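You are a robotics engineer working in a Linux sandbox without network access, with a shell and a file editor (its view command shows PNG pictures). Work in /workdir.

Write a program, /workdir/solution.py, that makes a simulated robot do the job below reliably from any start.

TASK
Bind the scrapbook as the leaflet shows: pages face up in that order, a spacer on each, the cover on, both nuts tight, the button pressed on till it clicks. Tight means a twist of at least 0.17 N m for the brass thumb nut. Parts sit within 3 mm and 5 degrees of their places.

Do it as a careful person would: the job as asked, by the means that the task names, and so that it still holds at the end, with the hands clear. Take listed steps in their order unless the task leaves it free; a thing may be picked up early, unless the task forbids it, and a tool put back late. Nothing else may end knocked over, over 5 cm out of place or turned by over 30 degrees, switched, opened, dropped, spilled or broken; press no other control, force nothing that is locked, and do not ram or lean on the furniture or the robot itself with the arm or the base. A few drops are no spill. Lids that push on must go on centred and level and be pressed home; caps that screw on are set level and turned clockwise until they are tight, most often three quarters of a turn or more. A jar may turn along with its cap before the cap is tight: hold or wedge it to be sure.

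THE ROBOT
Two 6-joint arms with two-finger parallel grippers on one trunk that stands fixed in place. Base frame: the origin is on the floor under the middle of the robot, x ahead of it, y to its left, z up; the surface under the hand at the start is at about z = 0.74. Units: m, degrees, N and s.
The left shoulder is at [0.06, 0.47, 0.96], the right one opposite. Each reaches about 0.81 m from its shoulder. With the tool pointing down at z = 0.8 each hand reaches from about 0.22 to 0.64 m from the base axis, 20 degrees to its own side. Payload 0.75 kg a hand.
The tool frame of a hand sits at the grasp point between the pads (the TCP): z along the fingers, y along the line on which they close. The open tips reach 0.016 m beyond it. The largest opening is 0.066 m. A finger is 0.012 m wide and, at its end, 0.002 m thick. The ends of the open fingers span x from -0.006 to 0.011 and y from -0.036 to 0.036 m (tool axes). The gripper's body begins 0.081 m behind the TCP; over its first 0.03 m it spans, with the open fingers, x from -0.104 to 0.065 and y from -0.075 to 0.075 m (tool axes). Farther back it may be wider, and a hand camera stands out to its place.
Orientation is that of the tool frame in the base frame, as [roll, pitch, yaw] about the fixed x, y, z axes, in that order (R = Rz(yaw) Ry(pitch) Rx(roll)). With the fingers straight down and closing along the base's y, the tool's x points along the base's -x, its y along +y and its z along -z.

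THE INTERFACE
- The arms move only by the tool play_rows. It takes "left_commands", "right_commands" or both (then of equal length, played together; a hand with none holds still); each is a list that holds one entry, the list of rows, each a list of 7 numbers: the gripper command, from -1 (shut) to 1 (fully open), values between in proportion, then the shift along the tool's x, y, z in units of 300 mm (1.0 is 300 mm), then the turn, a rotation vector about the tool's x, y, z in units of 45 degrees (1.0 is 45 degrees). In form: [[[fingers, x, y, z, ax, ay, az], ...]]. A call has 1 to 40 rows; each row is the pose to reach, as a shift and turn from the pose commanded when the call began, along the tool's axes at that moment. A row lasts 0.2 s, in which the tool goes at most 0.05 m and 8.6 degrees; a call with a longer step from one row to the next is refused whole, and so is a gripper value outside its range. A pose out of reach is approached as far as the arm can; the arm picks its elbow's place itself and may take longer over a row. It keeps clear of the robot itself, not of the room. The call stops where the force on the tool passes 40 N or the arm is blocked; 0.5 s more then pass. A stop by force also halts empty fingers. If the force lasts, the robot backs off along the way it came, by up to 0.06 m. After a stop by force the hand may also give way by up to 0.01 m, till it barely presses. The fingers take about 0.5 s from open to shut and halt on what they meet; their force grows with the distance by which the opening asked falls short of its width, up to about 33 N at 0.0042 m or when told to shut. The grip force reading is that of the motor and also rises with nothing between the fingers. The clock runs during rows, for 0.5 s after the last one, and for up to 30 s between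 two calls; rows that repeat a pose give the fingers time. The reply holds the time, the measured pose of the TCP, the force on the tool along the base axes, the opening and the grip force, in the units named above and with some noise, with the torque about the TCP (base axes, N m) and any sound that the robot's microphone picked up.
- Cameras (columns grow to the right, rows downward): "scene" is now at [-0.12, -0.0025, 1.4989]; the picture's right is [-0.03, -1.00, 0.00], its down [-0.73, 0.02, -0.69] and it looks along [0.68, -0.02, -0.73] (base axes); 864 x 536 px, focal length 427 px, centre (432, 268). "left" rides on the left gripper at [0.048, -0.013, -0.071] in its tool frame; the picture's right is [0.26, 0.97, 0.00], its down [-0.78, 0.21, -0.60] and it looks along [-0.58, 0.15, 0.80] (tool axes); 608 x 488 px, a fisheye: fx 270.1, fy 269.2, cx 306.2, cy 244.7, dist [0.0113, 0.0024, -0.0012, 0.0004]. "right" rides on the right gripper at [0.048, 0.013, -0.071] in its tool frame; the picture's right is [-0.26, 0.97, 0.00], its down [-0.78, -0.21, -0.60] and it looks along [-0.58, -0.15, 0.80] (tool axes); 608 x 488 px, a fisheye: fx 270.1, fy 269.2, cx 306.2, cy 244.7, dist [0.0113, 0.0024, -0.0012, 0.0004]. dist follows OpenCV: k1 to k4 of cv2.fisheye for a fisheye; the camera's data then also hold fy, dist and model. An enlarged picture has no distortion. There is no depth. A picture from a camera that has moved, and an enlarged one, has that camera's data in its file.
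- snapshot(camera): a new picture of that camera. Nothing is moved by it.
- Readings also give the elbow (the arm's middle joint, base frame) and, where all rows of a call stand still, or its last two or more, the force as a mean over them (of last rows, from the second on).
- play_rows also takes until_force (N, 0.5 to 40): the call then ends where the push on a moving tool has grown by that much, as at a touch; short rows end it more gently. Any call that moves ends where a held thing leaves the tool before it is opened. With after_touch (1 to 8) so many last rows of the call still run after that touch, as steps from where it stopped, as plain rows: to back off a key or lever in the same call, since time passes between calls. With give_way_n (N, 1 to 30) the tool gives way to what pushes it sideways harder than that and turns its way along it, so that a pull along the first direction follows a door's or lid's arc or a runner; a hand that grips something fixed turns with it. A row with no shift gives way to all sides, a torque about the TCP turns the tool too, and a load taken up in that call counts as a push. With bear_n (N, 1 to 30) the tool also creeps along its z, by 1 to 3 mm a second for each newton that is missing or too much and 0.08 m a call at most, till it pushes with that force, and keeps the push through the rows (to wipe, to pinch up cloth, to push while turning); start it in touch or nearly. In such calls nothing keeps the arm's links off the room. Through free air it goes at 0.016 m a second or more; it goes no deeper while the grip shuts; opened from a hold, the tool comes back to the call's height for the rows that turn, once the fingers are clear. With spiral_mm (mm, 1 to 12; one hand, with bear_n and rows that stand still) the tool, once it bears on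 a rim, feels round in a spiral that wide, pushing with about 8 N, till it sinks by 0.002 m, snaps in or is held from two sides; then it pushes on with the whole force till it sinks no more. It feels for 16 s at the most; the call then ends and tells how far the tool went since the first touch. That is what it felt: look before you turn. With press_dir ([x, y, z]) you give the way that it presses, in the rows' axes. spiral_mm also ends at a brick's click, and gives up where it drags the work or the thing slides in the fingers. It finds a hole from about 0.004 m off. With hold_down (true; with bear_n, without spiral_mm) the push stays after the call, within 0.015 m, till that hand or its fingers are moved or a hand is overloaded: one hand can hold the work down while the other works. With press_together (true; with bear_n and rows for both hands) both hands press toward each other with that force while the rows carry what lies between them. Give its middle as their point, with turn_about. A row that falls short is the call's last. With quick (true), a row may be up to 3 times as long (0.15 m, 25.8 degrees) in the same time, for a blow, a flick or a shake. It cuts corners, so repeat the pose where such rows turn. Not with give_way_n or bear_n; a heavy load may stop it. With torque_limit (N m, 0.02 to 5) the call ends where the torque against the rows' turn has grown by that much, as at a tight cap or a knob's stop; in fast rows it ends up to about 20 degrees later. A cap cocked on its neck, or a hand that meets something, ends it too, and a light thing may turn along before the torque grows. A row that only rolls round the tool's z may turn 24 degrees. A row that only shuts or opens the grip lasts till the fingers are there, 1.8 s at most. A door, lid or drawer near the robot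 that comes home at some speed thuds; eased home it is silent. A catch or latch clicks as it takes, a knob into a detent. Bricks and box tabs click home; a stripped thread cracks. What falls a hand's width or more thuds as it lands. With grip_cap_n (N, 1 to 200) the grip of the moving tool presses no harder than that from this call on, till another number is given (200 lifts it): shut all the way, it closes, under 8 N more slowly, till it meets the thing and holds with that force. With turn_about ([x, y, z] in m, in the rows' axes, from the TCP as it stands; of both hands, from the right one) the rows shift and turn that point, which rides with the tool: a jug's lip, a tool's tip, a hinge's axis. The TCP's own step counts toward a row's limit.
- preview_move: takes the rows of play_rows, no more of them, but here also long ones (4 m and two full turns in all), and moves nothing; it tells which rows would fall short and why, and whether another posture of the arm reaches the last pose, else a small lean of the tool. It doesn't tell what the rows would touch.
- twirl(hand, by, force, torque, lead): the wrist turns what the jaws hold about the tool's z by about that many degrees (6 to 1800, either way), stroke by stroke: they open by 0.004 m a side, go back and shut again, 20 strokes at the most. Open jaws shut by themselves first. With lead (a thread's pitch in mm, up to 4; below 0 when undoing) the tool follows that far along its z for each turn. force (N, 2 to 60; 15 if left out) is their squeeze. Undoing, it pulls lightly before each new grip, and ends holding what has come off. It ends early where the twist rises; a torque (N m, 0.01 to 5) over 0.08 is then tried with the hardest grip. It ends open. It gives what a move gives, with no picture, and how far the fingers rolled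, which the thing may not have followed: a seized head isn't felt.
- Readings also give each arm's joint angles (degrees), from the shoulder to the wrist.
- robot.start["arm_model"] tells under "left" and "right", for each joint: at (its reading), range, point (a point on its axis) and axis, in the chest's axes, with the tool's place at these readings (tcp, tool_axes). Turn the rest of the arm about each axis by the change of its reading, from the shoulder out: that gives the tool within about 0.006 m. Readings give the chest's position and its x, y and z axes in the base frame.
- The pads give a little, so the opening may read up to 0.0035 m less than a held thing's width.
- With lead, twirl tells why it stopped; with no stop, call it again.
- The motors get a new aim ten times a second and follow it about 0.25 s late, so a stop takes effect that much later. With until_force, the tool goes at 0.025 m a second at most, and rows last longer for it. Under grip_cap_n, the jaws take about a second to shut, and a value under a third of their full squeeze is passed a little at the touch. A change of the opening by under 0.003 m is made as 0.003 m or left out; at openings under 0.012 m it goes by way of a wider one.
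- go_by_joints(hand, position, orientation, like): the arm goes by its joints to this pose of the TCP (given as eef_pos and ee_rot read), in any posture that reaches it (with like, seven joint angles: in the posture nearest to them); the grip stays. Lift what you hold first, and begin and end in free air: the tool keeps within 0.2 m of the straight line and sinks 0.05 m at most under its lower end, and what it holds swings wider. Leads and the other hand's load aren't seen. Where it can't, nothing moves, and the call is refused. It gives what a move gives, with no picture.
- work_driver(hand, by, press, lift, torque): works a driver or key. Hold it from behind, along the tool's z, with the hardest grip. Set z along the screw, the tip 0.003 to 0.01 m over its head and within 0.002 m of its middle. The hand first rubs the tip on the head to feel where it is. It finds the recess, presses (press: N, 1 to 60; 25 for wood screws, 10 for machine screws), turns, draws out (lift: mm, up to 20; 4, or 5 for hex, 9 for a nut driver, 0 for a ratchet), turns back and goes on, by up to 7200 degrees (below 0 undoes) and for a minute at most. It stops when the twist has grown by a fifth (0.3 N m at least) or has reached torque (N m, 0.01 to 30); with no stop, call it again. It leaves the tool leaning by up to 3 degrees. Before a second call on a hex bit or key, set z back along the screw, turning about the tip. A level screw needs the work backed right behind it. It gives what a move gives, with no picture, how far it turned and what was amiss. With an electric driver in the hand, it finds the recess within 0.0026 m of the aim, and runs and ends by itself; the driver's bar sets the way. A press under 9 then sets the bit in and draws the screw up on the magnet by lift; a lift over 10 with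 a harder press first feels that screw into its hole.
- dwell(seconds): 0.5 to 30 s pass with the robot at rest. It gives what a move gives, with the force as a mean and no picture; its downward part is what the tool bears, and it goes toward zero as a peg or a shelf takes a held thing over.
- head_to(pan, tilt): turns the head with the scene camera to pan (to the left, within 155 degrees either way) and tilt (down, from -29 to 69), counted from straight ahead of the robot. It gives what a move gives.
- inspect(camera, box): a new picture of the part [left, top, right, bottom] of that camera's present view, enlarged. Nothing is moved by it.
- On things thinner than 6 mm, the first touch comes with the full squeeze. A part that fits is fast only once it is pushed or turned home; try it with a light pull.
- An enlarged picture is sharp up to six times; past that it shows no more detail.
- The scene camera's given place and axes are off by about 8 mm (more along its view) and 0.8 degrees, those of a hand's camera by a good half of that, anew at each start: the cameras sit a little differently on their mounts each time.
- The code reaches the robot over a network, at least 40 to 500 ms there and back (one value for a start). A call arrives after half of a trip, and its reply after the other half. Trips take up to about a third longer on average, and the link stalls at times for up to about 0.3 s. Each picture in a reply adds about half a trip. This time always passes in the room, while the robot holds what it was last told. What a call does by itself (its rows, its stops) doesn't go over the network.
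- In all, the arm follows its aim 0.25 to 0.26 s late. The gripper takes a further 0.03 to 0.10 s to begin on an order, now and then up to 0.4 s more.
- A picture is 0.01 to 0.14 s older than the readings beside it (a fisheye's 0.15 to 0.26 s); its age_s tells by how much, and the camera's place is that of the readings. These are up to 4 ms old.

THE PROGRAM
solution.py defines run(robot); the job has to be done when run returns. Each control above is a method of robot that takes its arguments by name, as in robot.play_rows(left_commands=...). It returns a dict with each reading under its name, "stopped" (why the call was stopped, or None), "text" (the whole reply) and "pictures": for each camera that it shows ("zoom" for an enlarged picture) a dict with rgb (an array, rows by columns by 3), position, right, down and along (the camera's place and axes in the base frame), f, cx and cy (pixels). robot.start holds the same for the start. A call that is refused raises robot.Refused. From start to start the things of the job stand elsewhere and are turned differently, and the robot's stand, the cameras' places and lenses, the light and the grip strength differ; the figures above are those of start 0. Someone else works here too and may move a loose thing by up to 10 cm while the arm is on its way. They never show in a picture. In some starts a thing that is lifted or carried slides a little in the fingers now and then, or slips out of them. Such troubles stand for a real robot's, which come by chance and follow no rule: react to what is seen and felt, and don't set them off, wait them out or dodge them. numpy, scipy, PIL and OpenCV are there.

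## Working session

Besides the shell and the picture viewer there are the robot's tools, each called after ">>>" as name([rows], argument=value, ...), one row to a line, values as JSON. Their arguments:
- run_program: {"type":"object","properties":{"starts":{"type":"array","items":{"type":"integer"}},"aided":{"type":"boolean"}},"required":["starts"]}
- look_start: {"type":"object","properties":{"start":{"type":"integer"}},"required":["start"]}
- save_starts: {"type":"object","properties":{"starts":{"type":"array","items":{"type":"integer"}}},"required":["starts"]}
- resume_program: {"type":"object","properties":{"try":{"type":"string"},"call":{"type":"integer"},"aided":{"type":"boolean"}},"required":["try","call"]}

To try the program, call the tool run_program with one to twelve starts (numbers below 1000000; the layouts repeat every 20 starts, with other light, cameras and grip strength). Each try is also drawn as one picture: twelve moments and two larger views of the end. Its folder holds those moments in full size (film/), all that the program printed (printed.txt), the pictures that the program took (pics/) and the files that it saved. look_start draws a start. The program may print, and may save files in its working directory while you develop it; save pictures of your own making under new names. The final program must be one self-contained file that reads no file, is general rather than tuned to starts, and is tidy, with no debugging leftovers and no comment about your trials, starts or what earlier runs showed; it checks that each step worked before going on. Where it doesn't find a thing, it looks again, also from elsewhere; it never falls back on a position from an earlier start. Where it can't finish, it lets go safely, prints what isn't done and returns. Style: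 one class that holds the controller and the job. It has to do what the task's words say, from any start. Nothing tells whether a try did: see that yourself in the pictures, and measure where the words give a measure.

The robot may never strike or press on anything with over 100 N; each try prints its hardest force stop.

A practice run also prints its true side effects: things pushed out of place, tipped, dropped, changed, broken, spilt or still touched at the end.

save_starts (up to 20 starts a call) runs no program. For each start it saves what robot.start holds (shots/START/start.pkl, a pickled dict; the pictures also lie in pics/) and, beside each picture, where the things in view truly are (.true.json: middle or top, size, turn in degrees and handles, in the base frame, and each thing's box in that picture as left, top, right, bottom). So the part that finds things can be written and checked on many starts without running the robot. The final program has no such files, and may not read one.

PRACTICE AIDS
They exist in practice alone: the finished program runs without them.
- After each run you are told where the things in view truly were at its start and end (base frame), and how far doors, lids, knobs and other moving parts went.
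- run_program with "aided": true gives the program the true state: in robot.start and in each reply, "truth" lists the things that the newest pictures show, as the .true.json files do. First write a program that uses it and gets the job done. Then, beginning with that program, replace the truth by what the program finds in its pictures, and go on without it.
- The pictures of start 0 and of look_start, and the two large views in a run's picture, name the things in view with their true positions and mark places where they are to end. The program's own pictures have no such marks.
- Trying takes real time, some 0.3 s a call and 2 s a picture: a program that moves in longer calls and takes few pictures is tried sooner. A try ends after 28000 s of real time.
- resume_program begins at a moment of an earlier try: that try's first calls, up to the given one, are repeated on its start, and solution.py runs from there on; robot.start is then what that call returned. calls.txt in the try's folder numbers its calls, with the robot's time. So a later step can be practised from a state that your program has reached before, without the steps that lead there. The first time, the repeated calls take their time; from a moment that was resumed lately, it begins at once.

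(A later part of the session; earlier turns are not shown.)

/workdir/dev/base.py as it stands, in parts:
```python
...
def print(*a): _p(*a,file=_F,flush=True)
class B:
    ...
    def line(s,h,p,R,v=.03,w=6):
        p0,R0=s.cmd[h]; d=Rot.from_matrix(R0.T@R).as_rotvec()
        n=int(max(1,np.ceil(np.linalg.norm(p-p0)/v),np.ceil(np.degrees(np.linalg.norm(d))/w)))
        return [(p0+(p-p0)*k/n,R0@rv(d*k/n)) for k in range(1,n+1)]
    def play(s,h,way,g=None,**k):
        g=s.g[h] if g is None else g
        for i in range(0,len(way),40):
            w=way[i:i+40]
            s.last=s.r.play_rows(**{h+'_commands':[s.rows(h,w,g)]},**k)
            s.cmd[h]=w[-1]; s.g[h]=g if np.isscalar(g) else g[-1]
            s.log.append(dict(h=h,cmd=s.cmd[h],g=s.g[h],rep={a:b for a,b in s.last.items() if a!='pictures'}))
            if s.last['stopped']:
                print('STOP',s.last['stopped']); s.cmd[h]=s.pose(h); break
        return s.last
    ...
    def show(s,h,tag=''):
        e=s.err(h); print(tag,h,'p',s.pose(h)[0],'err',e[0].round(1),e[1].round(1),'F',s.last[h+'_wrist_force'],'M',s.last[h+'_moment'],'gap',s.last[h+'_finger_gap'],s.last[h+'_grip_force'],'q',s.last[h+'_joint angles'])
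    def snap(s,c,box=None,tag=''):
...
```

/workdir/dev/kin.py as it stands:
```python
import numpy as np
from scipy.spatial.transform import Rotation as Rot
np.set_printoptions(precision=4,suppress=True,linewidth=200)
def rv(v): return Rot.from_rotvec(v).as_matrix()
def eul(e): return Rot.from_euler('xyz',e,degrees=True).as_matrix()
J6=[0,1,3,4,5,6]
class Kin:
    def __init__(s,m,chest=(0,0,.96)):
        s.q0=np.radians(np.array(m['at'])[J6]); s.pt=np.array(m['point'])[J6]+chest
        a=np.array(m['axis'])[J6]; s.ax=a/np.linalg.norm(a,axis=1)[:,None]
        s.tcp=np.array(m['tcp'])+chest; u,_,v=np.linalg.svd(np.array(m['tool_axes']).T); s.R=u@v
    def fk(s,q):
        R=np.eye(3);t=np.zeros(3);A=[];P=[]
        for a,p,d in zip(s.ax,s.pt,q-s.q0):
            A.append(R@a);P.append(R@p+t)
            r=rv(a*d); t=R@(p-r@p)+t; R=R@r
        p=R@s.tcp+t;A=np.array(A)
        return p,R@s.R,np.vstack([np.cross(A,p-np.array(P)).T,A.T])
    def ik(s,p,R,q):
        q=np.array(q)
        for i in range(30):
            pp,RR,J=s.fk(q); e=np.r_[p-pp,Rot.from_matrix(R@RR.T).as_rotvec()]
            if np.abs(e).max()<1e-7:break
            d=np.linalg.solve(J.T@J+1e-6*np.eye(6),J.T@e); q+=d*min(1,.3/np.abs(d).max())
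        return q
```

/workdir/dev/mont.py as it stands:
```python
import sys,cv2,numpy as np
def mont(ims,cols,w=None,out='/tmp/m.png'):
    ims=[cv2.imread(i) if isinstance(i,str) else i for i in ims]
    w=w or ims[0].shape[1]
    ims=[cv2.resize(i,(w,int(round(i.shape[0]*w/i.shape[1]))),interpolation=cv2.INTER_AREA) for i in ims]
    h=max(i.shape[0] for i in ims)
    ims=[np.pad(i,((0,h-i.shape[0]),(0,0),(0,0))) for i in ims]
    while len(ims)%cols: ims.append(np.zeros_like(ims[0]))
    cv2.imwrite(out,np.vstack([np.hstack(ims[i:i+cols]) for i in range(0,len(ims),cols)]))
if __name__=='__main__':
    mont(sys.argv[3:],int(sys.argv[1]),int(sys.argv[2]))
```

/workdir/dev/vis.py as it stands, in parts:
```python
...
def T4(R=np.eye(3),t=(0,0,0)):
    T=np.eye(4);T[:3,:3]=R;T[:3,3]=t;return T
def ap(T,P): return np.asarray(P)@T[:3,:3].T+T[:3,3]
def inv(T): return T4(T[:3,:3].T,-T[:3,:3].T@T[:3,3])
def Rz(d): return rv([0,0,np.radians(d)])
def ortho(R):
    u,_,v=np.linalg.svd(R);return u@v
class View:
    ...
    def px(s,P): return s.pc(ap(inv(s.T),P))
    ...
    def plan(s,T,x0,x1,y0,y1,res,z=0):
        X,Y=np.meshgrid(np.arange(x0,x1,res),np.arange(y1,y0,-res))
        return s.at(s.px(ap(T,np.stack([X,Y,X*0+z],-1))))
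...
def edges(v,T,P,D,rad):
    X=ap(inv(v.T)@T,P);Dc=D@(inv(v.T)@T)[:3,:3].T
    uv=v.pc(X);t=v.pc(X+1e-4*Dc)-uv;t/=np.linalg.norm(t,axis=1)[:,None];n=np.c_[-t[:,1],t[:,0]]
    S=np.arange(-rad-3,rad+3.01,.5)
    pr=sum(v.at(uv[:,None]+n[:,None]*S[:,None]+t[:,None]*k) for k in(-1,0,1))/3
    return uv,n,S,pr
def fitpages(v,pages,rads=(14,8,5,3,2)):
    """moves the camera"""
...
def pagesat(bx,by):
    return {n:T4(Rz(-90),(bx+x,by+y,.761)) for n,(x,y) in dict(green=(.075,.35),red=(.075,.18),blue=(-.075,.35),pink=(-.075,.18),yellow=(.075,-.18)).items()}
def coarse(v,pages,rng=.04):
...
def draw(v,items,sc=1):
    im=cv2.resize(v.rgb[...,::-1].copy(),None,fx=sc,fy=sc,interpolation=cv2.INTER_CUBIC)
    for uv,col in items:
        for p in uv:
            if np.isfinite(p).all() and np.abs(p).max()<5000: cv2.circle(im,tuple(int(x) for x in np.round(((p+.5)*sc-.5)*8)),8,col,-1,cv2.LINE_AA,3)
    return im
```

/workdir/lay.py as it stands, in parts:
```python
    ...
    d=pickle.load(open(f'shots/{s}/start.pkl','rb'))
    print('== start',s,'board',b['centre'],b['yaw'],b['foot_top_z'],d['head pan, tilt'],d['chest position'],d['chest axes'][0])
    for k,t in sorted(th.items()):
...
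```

View /tmp/m.png

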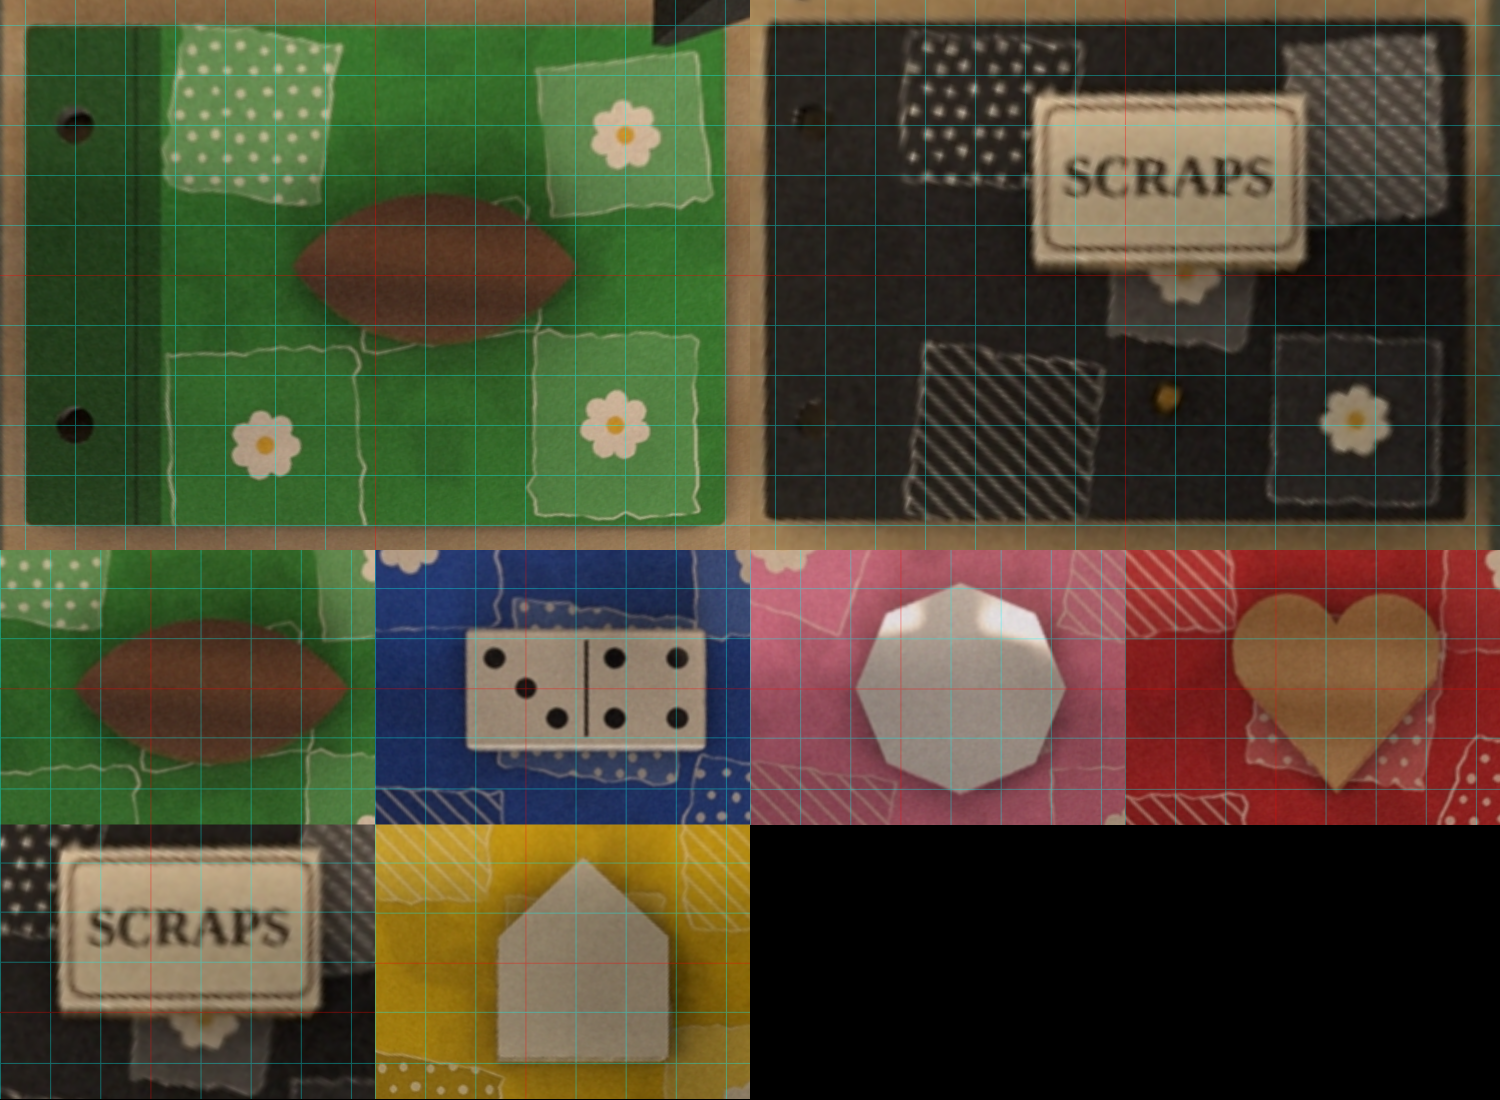

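```bash
cd /workdir/dev; cat > a5.py <<'E'
import pickle,sys
import vis
from vis import *
from mont import mont
L=pickle.load(open('../runs/006_start0/log.pkl','rb'));pages=pagesat(.435,.03)
Z=[e['pic'] for e in L[1:] if e.get('tag')=='z6']
f=Z[0]['f'];print([(z['f'],z['cx'],z['cy']) for z in Z])
cx=max(z['cx'] for z in Z);cy=max(z['cy'] for z in Z)
big=np.zeros((1000,3600,3),np.uint8)
for z in Z:
    M=np.float32([[1,0,cx-z['cx']],[0,1,cy-z['cy']]])
    w=cv2.warpAffine(z['rgb'],M,(3600,1000));m=cv2.warpAffine(np.ones((536,864),np.float32),M,(3600,1000))>.999;big[m]=w[m]
v=View(dict(Z[0],rgb=big,cx=cx,cy=cy));T0=v.T.copy();coarse(v,pages);r=fitpages(v,pages,(20,14,8,5,3,2,2));print(r[:2],r[3],(v.T-T0)[:3,3])
pickle.dump(v,open('big.pkl','wb'))
def grid(w,T,z,x0,x1,y0,y1,res=.0002):
    im=w.plan(T,x0,x1,y0,y1,res,z)[...,::-1].clip(0,255).astype(np.uint8).copy();o=im.copy()
    for x in np.arange(np.ceil(x0*100),x1*100): u=int(round((x/100-x0)/res));cv2.line(o,(u,0),(u,2000),(255,255,0) if x else (0,0,255),1)
    for y in np.arange(np.ceil(y0*100),y1*100): u=int(round((y1-y/100)/res));cv2.line(o,(0,u),(2000,u),(255,255,0) if y else (0,0,255),1)
    return cv2.addWeighted(im,.65,o,.35,0)
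B=T4(Rz(-90),(.495,.03,.751))
side=T4(np.array([[0,0,-1],[-1,0,0],[0,1,0.]]),(.465,.09,.751))
ims=[grid(v,B,.003,-.09,.09,-.07,.07,.00024),grid(v,T4(Rz(-90),(.51,-.32,.761)),.008,-.075,.075,-.055,.055),
 np.hstack([grid(v,side,0,-.015,.015,-.005,.085,.00015)[:599],grid(v,T4(Rz(-93),(.36,-.175,.759)),0,-.02,.02,-.06,.06)[:599],grid(v,T4(Rz(-90),(.38,-.058,.764)),0,-.04,.04,-.06,.06)[:599]]),
 grid(v,T4(Rz(-90),(.51,-.32,.761)),.0,-.075,.075,-.055,.055)]
mont(ims,2,750)
s=View([e['pic'] for e in L[1:] if e.get('tag')=='full'][0]);s.T=v.T
cv2.imwrite('/tmp/t.png',s.plan(T4(Rz(-90)),-.8,.8,.1,1.05,.002,.74)[...,::-1])
E
python3 a5.py
```

```text
[(2561.3, 1452.0, 199.0), (2561.3, 1452.0, -191.0), (2561.3, 792.0, 199.0), (2561.3, 792.0, -191.0), (2561.3, 132.0, 199.0), (2561.3, 132.0, -191.0), (2561.3, -528.0, 199.0), (2561.3, -528.0, -191.0)]
(765, np.float64(0.2729221960364425)) [0.0002 0.0002 0.0001 0.0002 0.0002 0.0001] [-0.0055  0.0038  0.0116][ WARN:0@0.800] global loadsave.cpp:1063 imwrite_ Unsupported depth image for selected encoder is fallbacked to CV_8U.
```

View /tmp/m.png

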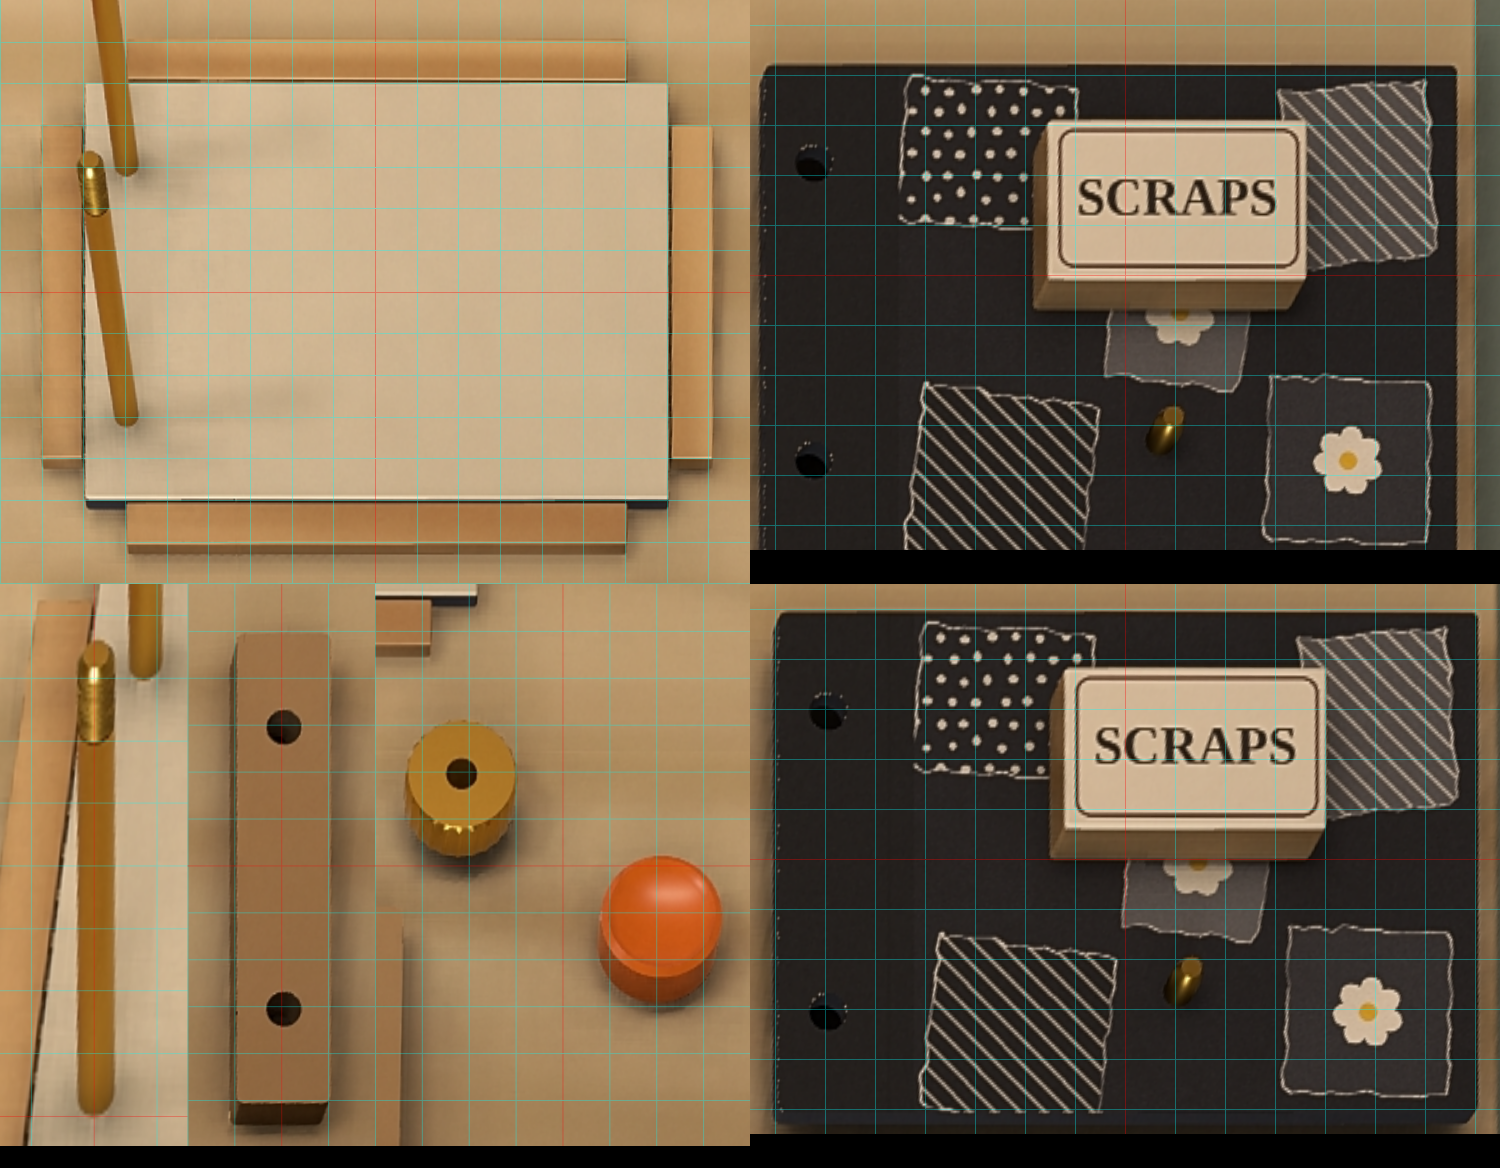

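View /tmp/t.png

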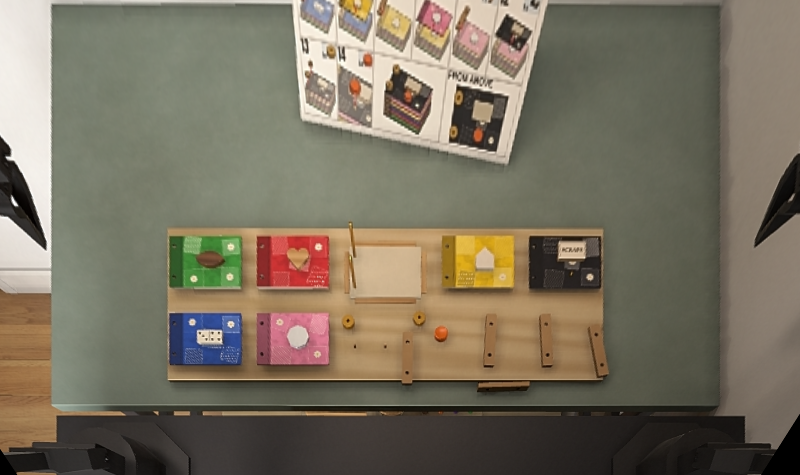

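```bash
cd /workdir
cd dev; cat > a6.py <<'E'
import pickle,sys
import vis
from vis import *
from scipy.optimize import least_squares
for f in sys.argv[1:]:
    L=pickle.load(open(f,'rb'));K=Kin(L[0]['start']['arm_model']['left']);O=pickle.load(open(f+'.loc','rb'))[:16]
    D=[]
    for e,T in O:
        r=e['rep'];Tt=T4(eul(r['left_ee_rot']),r['left_eef_pos']);Tc=View(e['pic']).T
        q=K.ik(Tt[:3,3],Tt[:3,:3],np.radians(np.array(r['left_joint angles'])[J6]))
        D.append((q,Tc,T,inv(Tt)@Tc))
    print(np.std([d[3][:3,3] for d in D],0)*1000,np.degrees(np.std([d[3][:3,:3] for d in D],0)).max())
    M=T4(ortho(np.mean([d[3][:3,:3] for d in D],0)),np.mean([d[3][:3,3] for d in D],0))
    qm=np.mean([d[0] for d in D],0)
    def model(x,q,Tc,mode):
        p,R,J=K.fk(q)
        dq=x[:6]+x[12:18]*J[2]*('g' in mode)+x[21:27]*(q-qm)*('s' in mode)
        p2,R2,_=K.fk(q+dq)
        return T4(rv(x[27:30]*('r' in mode)),x[18:21]*('b' in mode))@T4(R2,p2)@inv(T4(R,p))@Tc@inv(M)@T4(rv(x[6:9]),x[9:12])@M
    for mode in ('','b','bg','bs','br','bgsr'):
        def res(x):
            o=[]
            for q,Tc,T,_ in D:
                E=model(x,q,Tc,mode);o+=[(E-T)[:3,3]/3e-4,Rot.from_matrix(E[:3,:3]@T[:3,:3].T).as_rotvec()/.0015]
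            return np.r_[np.concatenate(o),x[:6]/.03,x[6:9]/.01,x[9:12]/.005,x[12:18]/.05,x[18:21]/.01,x[21:27]/.02,x[27:]/.01]
        s=least_squares(res,np.zeros(30),loss='soft_l1');r=s.fun[:96].reshape(-1,6)
        print('%5s'%mode,'dq',np.degrees(s.x[:6]).round(2),'cam',np.degrees(s.x[6:9]).round(2),(s.x[9:12]*1000).round(1),'b',(s.x[18:21]*1000).round(1),'rms',(r[:,:3].std(0)*.3).round(2),np.degrees(r[:,3:].std(0)*.0015).round(2))
    print(np.degrees(s.x[12:18]),s.x[21:27],np.degrees(s.x[27:]))
E
python3 a6.py ../runs/006_start0/log.pkl ../runs/006_start20/log.pkl
python3 - <<'E'
import pickle,cv2
from mont import mont
ims=[]
for s in (0,20):
    L=pickle.load(open(f'../runs/006_start{s}/log.pkl','rb'))
    ims+=[e['pic']['rgb'][...,::-1] for e in L[1:] if e.get('tag') in ('g1','g-0.4') and e['cam']=='left']
mont(ims,2,608)
E
```

```text
[0.5356 0.3875 0.2437] 0.14062510534765307
      dq [ 1.3   0.31 -0.45 -3.05  0.28  0.53] cam [-0.25 -0.3  -0.02] [ 3.   0.6 -2.9] b [0. 0. 0.] rms [0.84 1.12 0.71] [0.15 0.17 0.16]
    b dq [ 1.09  0.51 -0.79 -3.11  0.32  0.32] cam [-0.23 -0.21 -0.04] [ 2.5  0.7 -2.9] b [-2.8 -1.1 -0.1] rms [0.74 1.1  0.75] [0.12 0.16 0.16]
   bg dq [ 1.05  0.75 -1.97 -3.09  0.29  0.29] cam [-0.31 -0.15 -0.04] [ 2.4  0.7 -1.6] b [-3.5 -1.1  0.6] rms [0.71 1.02 0.62] [0.13 0.14 0.18]
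   bs dq [ 0.94  0.94 -1.18 -3.15  0.24  0.23] cam [-0.18 -0.16 -0.  ] [ 2.7  0.6 -3. ] b [-5.  -1.   1.4] rms [0.61 0.8  0.74] [0.11 0.16 0.19]
   br dq [ 0.91  0.69 -0.63 -2.89  0.22  0.3 ] cam [-0.24 -0.03 -0.04] [ 2.5  0.6 -2.8] b [ 4.7 -0.9 -1.4] rms [0.71 0.99 0.6 ] [0.15 0.15 0.14]
 bgsr dq [ 0.8   0.52 -1.1  -2.71  0.21  0.1 ] cam [-0.27  0.01 -0.01] [ 2.5  0.4 -3.4] b [ 1.3  1.9 -2.4] rms [0.54 0.69 0.43] [0.1  0.11 0.1 ]
[ 0.     -0.7475 -0.239   5.542   7.8735 -0.0016] [-0.0059 -0.0163 -0.0072 -0.0152 -0.0116 -0.0019] [ 0.144  -0.4155 -0.1113]
[0.5824 0.3382 0.1661] 0.14469242233464008
      dq [ 1.2   0.33 -0.42 -3.01  0.26  0.2 ] cam [-0.19 -0.44  0.03] [-2.2  3.4 -2. ] b [0. 0. 0.] rms [0.6  1.14 0.79] [0.14 0.22 0.1 ]
    b dq [ 0.93  0.48 -0.92 -3.08  0.42 -0.13] cam [-0.18 -0.27 -0.03] [-3.   3.8 -2.7] b [-3.7 -1.6 -2. ] rms [0.54 0.89 0.9 ] [0.08 0.2  0.12]
   bg dq [ 0.93  0.59 -1.73 -3.07  0.41 -0.11] cam [-0.23 -0.23 -0.03] [-3.1  3.9 -2.4] b [-4.1 -1.5 -2. ] rms [0.62 0.77 0.73] [0.09 0.18 0.11]
   bs dq [ 0.92  0.73 -1.1  -3.08  0.32 -0.11] cam [-0.2  -0.25 -0.01] [-2.8  3.9 -3.1] b [-4.4 -0.8 -1.3] rms [0.63 0.64 0.85] [0.08 0.2  0.12]
   br dq [ 0.91  0.34 -0.82 -2.96  0.41 -0.13] cam [-0.11 -0.2  -0.01] [-2.9  3.7 -2.7] b [-1.8  1.4 -4. ] rms [0.54 0.85 0.83] [0.07 0.22 0.11]
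 bgsr dq [ 0.86 -0.11 -0.78 -2.8   0.26 -0.21] cam [-0.21 -0.14  0.01] [-3.1  3.9 -3.9] b [-2.1  3.1 -4.8] rms [0.64 0.59 0.65] [0.08 0.17 0.07]
[ 0.     -1.4562  0.8475  4.0726  5.2462  0.0002] [-0.0049 -0.0157 -0.0053 -0.0054 -0.0063 -0.0023] [ 0.2293 -0.1542 -0.0199]
```

View /tmp/m.png

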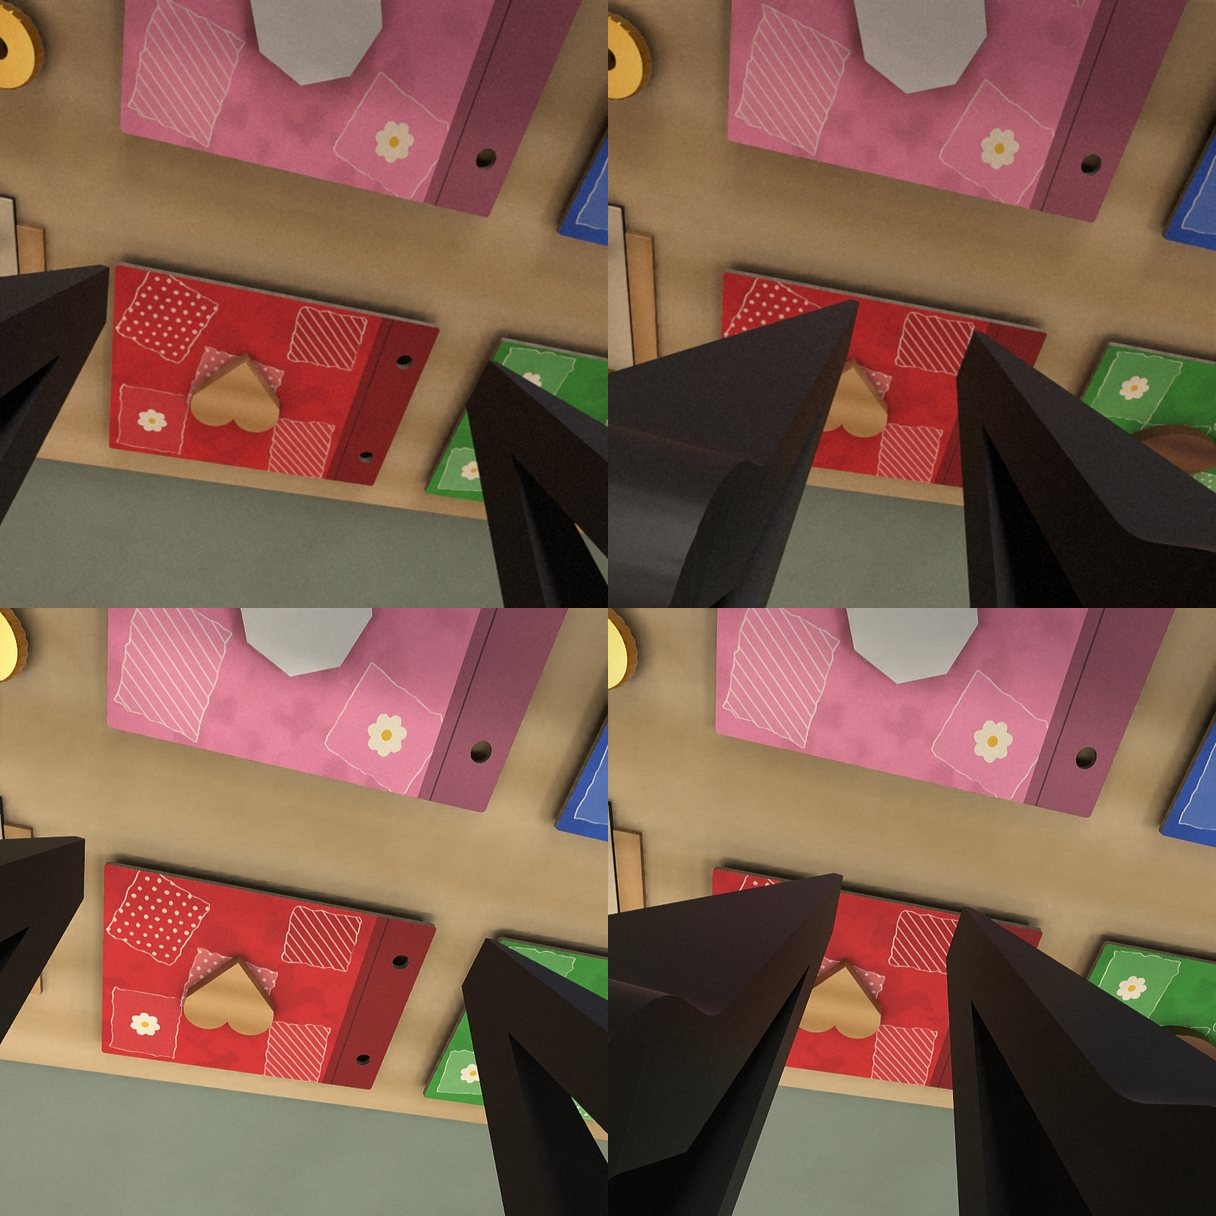

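```bash
cd /workdir/dev; cat > a7.py <<'E'
import pickle,sys
from vis import *
from mont import mont
from scipy.optimize import least_squares
for s in (0,1,2,20):
    try: d=pickle.load(open(f'../shots/{s}/start.pkl','rb'))
    except: continue
    for h in('left','right'):
        K=Kin(d['arm_model'][h],d['chest position']);M=inv(T4(K.R,K.tcp))@View(d['pictures'][h]).T;print(s,h,M[:3,3],M[:3,2],(K.tcp-d[h+'_eef_pos'])*1000,d['pictures'][h]['f'])
        if s==0: globals()['M'+h]=M
Vs=[]
for i,s in enumerate((0,20)):
    L=pickle.load(open(f'../runs/006_start{s}/log.pkl','rb'))
    for e in L[1:]:
        if e.get('tag') in ('g1','g0.3','g-0.4'):
            v=View(e['pic']);h=e['cam'];v.T=globals()['M'+h].copy();Vs.append((2*i+(h=='right'),v,e['rep'][h+'_finger_gap']))
def model(x,gap,sg):
    hw,th,a,b,c=x[:5];g=gap/2
    V=np.array([[hw+a*.02,g+th+b*.02,-.004],[hw,g+th,.016],[hw,g,.016],[-hw,g,.016],[-hw-c*.02,g,-.004]])*[1,sg,1]
    P=[];D=[]
    for k in (0,2,3):
        for t in np.linspace(.12,.88,14): P.append(V[k]+t*(V[k+1]-V[k]));D.append((V[k+1]-V[k])*sg/np.linalg.norm(V[k+1]-V[k]))
    return np.array(P),np.array(D)
x=np.r_[.006,.0015,.15,.55,.15,np.zeros(24)];x[5:8]=[.003,.0006,-.002];x[17:20]=[-.002,.0034,-.001]
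for rad in (45,30,20,10,5,3,3):
    O=[]
    for k,v,gap in Vs:
        for sg in (1,-1):
            P,D=model(x,gap,sg);T=inv(T4(rv(x[8+6*k:11+6*k]),x[5+6*k:8+6*k]))
            uv,n,S,pr=edges(v,T,P,D,rad);g=np.gradient(cv2.GaussianBlur(np.log(pr.max(-1)+30),(7,1),1.5),axis=1)
            if k==0 and rad==45 and sg==1: print(n[[0,14,28]])
            g=g*np.sign(1 if True else -1)*SG if 'SG' in globals() else np.abs(g)
            j=(g*(np.abs(S)<=rad)).argmax(1);O.append((k,v,gap,sg,uv+n*S[j][:,None],n,(g.max(1)>.03)&(uv>4).all(1)&(uv<604).all(1)))
    def res(x):
        o=[x[5:].reshape(4,6)[:,3:].ravel()/.005,[(x[0]-.006)/.001]]
        for k,v,gap,sg,U,n,ok in O:
            T=inv(T4(rv(x[8+6*k:11+6*k]),x[5+6*k:8+6*k]));o.append(((v.px(ap(T,model(x,gap,sg)[0]))-U)*n).sum(1)[ok])
        return np.concatenate(o)
    r=least_squares(res,x,loss='soft_l1',f_scale=max(.5,rad/10),x_scale=np.r_[.001,.001,.1,.1,.1,[.001]*24]);x=r.x;print(rad,np.median(np.abs(r.fun)),x[:5])
print(x[5:].reshape(4,6)*[1000,1000,1000,57,57,57])
mont([draw(v,[(v.px(ap(inv(T4(rv(x[8+6*k:11+6*k]),x[5+6*k:8+6*k])),model(x,gap,sg)[0])),(255,255,0)) for sg in(1,-1)])[150:500] for k,v,gap in Vs[::3]+Vs[1::6]],2,500)
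E
python3 a7.py
```

```text
0 left [ 0.0482 -0.0122 -0.0696] [-0.5757  0.1532  0.8031] [ 0.3 -0.2 -0.1] 270.1
0 right [ 0.0485  0.0132 -0.0704] [-0.5762 -0.1525  0.8029] [ 0.2 -0.5  0.1] 270.1
1 left [ 0.0481 -0.0131 -0.0696] [-0.5769  0.1528  0.8024] [0.2 0.1 0. ] 270.1
1 right [ 0.0476  0.0127 -0.0706] [-0.5773 -0.1527  0.8021] [-0.1  0.   0. ] 270.1
2 left [ 0.0477 -0.0127 -0.0701] [-0.5769  0.152   0.8025] [-0.1  0.1 -0.3] 270.1
2 right [ 0.0481  0.0134 -0.0708] [-0.5765 -0.1534  0.8025] [ 0.   0.1 -0.2] 270.1
[[ 0.5424 -0.8401]
 [-0.8847 -0.4662]
 [-0.98    0.1989]]
[[ 0.569  -0.8223]
 [-0.9135 -0.4069]
 [-0.9944  0.1061]]
[[ 0.6006 -0.7995]
 [-0.9392 -0.3433]
 [-1.      0.0049]]
45 2.3493545563790015 [ 0.0048  0.0021  0.4479 -0.044   0.1147]
30 1.0975813654864117 [ 0.005  -0.0003  0.3834  0.0318  0.09  ]
20 0.9993961322609766 [ 0.0052 -0.0005  0.3514  0.0616  0.1442]
10 0.8586702806170552 [ 0.0051 -0.0004  0.3491  0.0711  0.1539]
5 0.7696294938961967 [ 0.0052 -0.0004  0.3441  0.0762  0.1525]
3 0.5971753936706861 [ 0.0052 -0.0004  0.3349  0.0811  0.1504]
3 0.5315170034091456 [ 0.0052 -0.0003  0.3364  0.071   0.1497]
[[-1.3242 -0.0402 -3.5561 -0.2116 -0.0968 -0.8424]
 [-2.2146 -3.4354 -1.3412 -0.1799  0.0192  0.9107]
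 [-6.3979  3.7885 -2.7985  0.204  -0.5171  0.0335]
 [ 2.5202  3.1886 -9.1018 -1.4385  0.7736  1.0337]]
```

View /tmp/m.png

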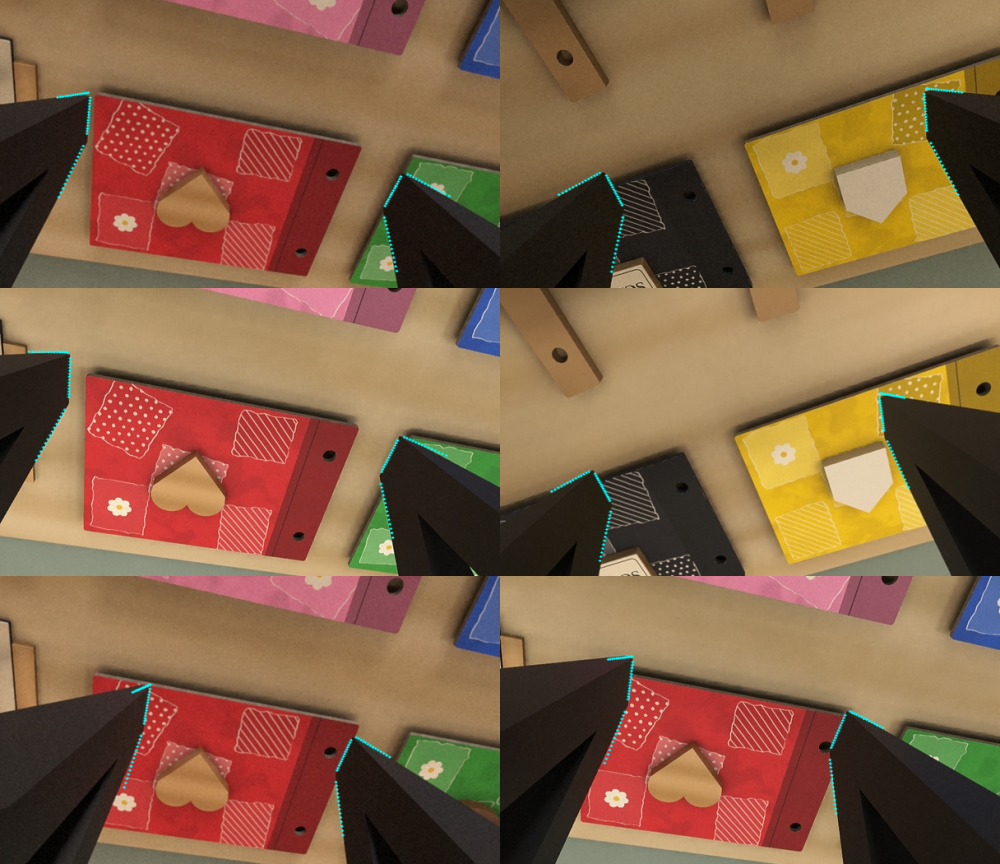

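```bash
cd /workdir/dev; python3 - <<'E'
s=open('a7.py').read()
s=s.replace("x=np.r_[.006,.0015,.15,.55,.15,np.zeros(24)];x[5:8]=[.003,.0006,-.002];x[17:20]=[-.002,.0034,-.001]",
"x=np.r_[.0055,.0008,.3,.5,.15,np.zeros(24)];x[5:8]=[0,0,-.003];x[11:14]=[-.002,-.0034,-.001];x[17:20]=[-.006,.0038,-.002];x[23:26]=[.003,.003,-.007]")
s=s.replace("for rad in (45,30,20,10,5,3,3)","SG=1\nfor rad in (20,15,10,7,5,3,3)").replace("if k==0 and rad==45 and sg==1: print(n[[0,14,28]])","pass").replace("for s in (0,1,2,20)","for s in (0,)")
s=s.replace("(V[k+1]-V[k])*sg/","(V[k+1]-V[k])*sg*SD/").replace("def model","SD=int(sys.argv[1])\ndef model").replace(",[(x[0]-.006)/.001]]",",[(x[0]-.006)/.001,(x[1]-.001)/.001,(x[2]-.25)/.1]]")
open('a7.py','w').write(s)
E
python3 a7.py -1 | tail -7; python3 a7.py 1 | tail -7
```

```text
5 1.5514843125891802 [0.0032 0.001  0.3878 2.1642 0.2025]
3 1.1197766802772549 [0.0034 0.0011 0.4171 2.5224 0.1591]
3 1.1552163997970963 [0.003  0.001  0.3805 4.4693 0.2225]
[[  3.2545  -2.6371 -17.1915  -0.0556  -0.1351  -1.4075]
 [ -2.4056  -5.8454  -1.2501   0.0475   0.0381   6.3786]
 [ -2.2689   3.2437 -13.5769  -0.0159  -0.0083   3.5021]
 [  0.7812   2.1752  -8.6235   0.8464   0.0738   6.2743]]
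5 0.45355787726191393 [0.0051 0.0012 0.2217 0.3866 0.1363]
3 0.4459045283500228 [0.0051 0.0011 0.2172 0.3955 0.1418]
3 0.47592956216613025 [0.0051 0.0011 0.2152 0.3985 0.1366]
[[-0.9512  0.2083 -3.5791  0.3114  0.028  -0.0754]
 [-1.9511 -3.8518 -1.3033 -1.213   0.0327 -0.0025]
 [-6.3471  3.7471 -2.7541  0.1736 -0.2678  0.2044]
 [ 3.2187  3.0958 -8.9153 -1.4056 -0.0062  0.261 ]]
```

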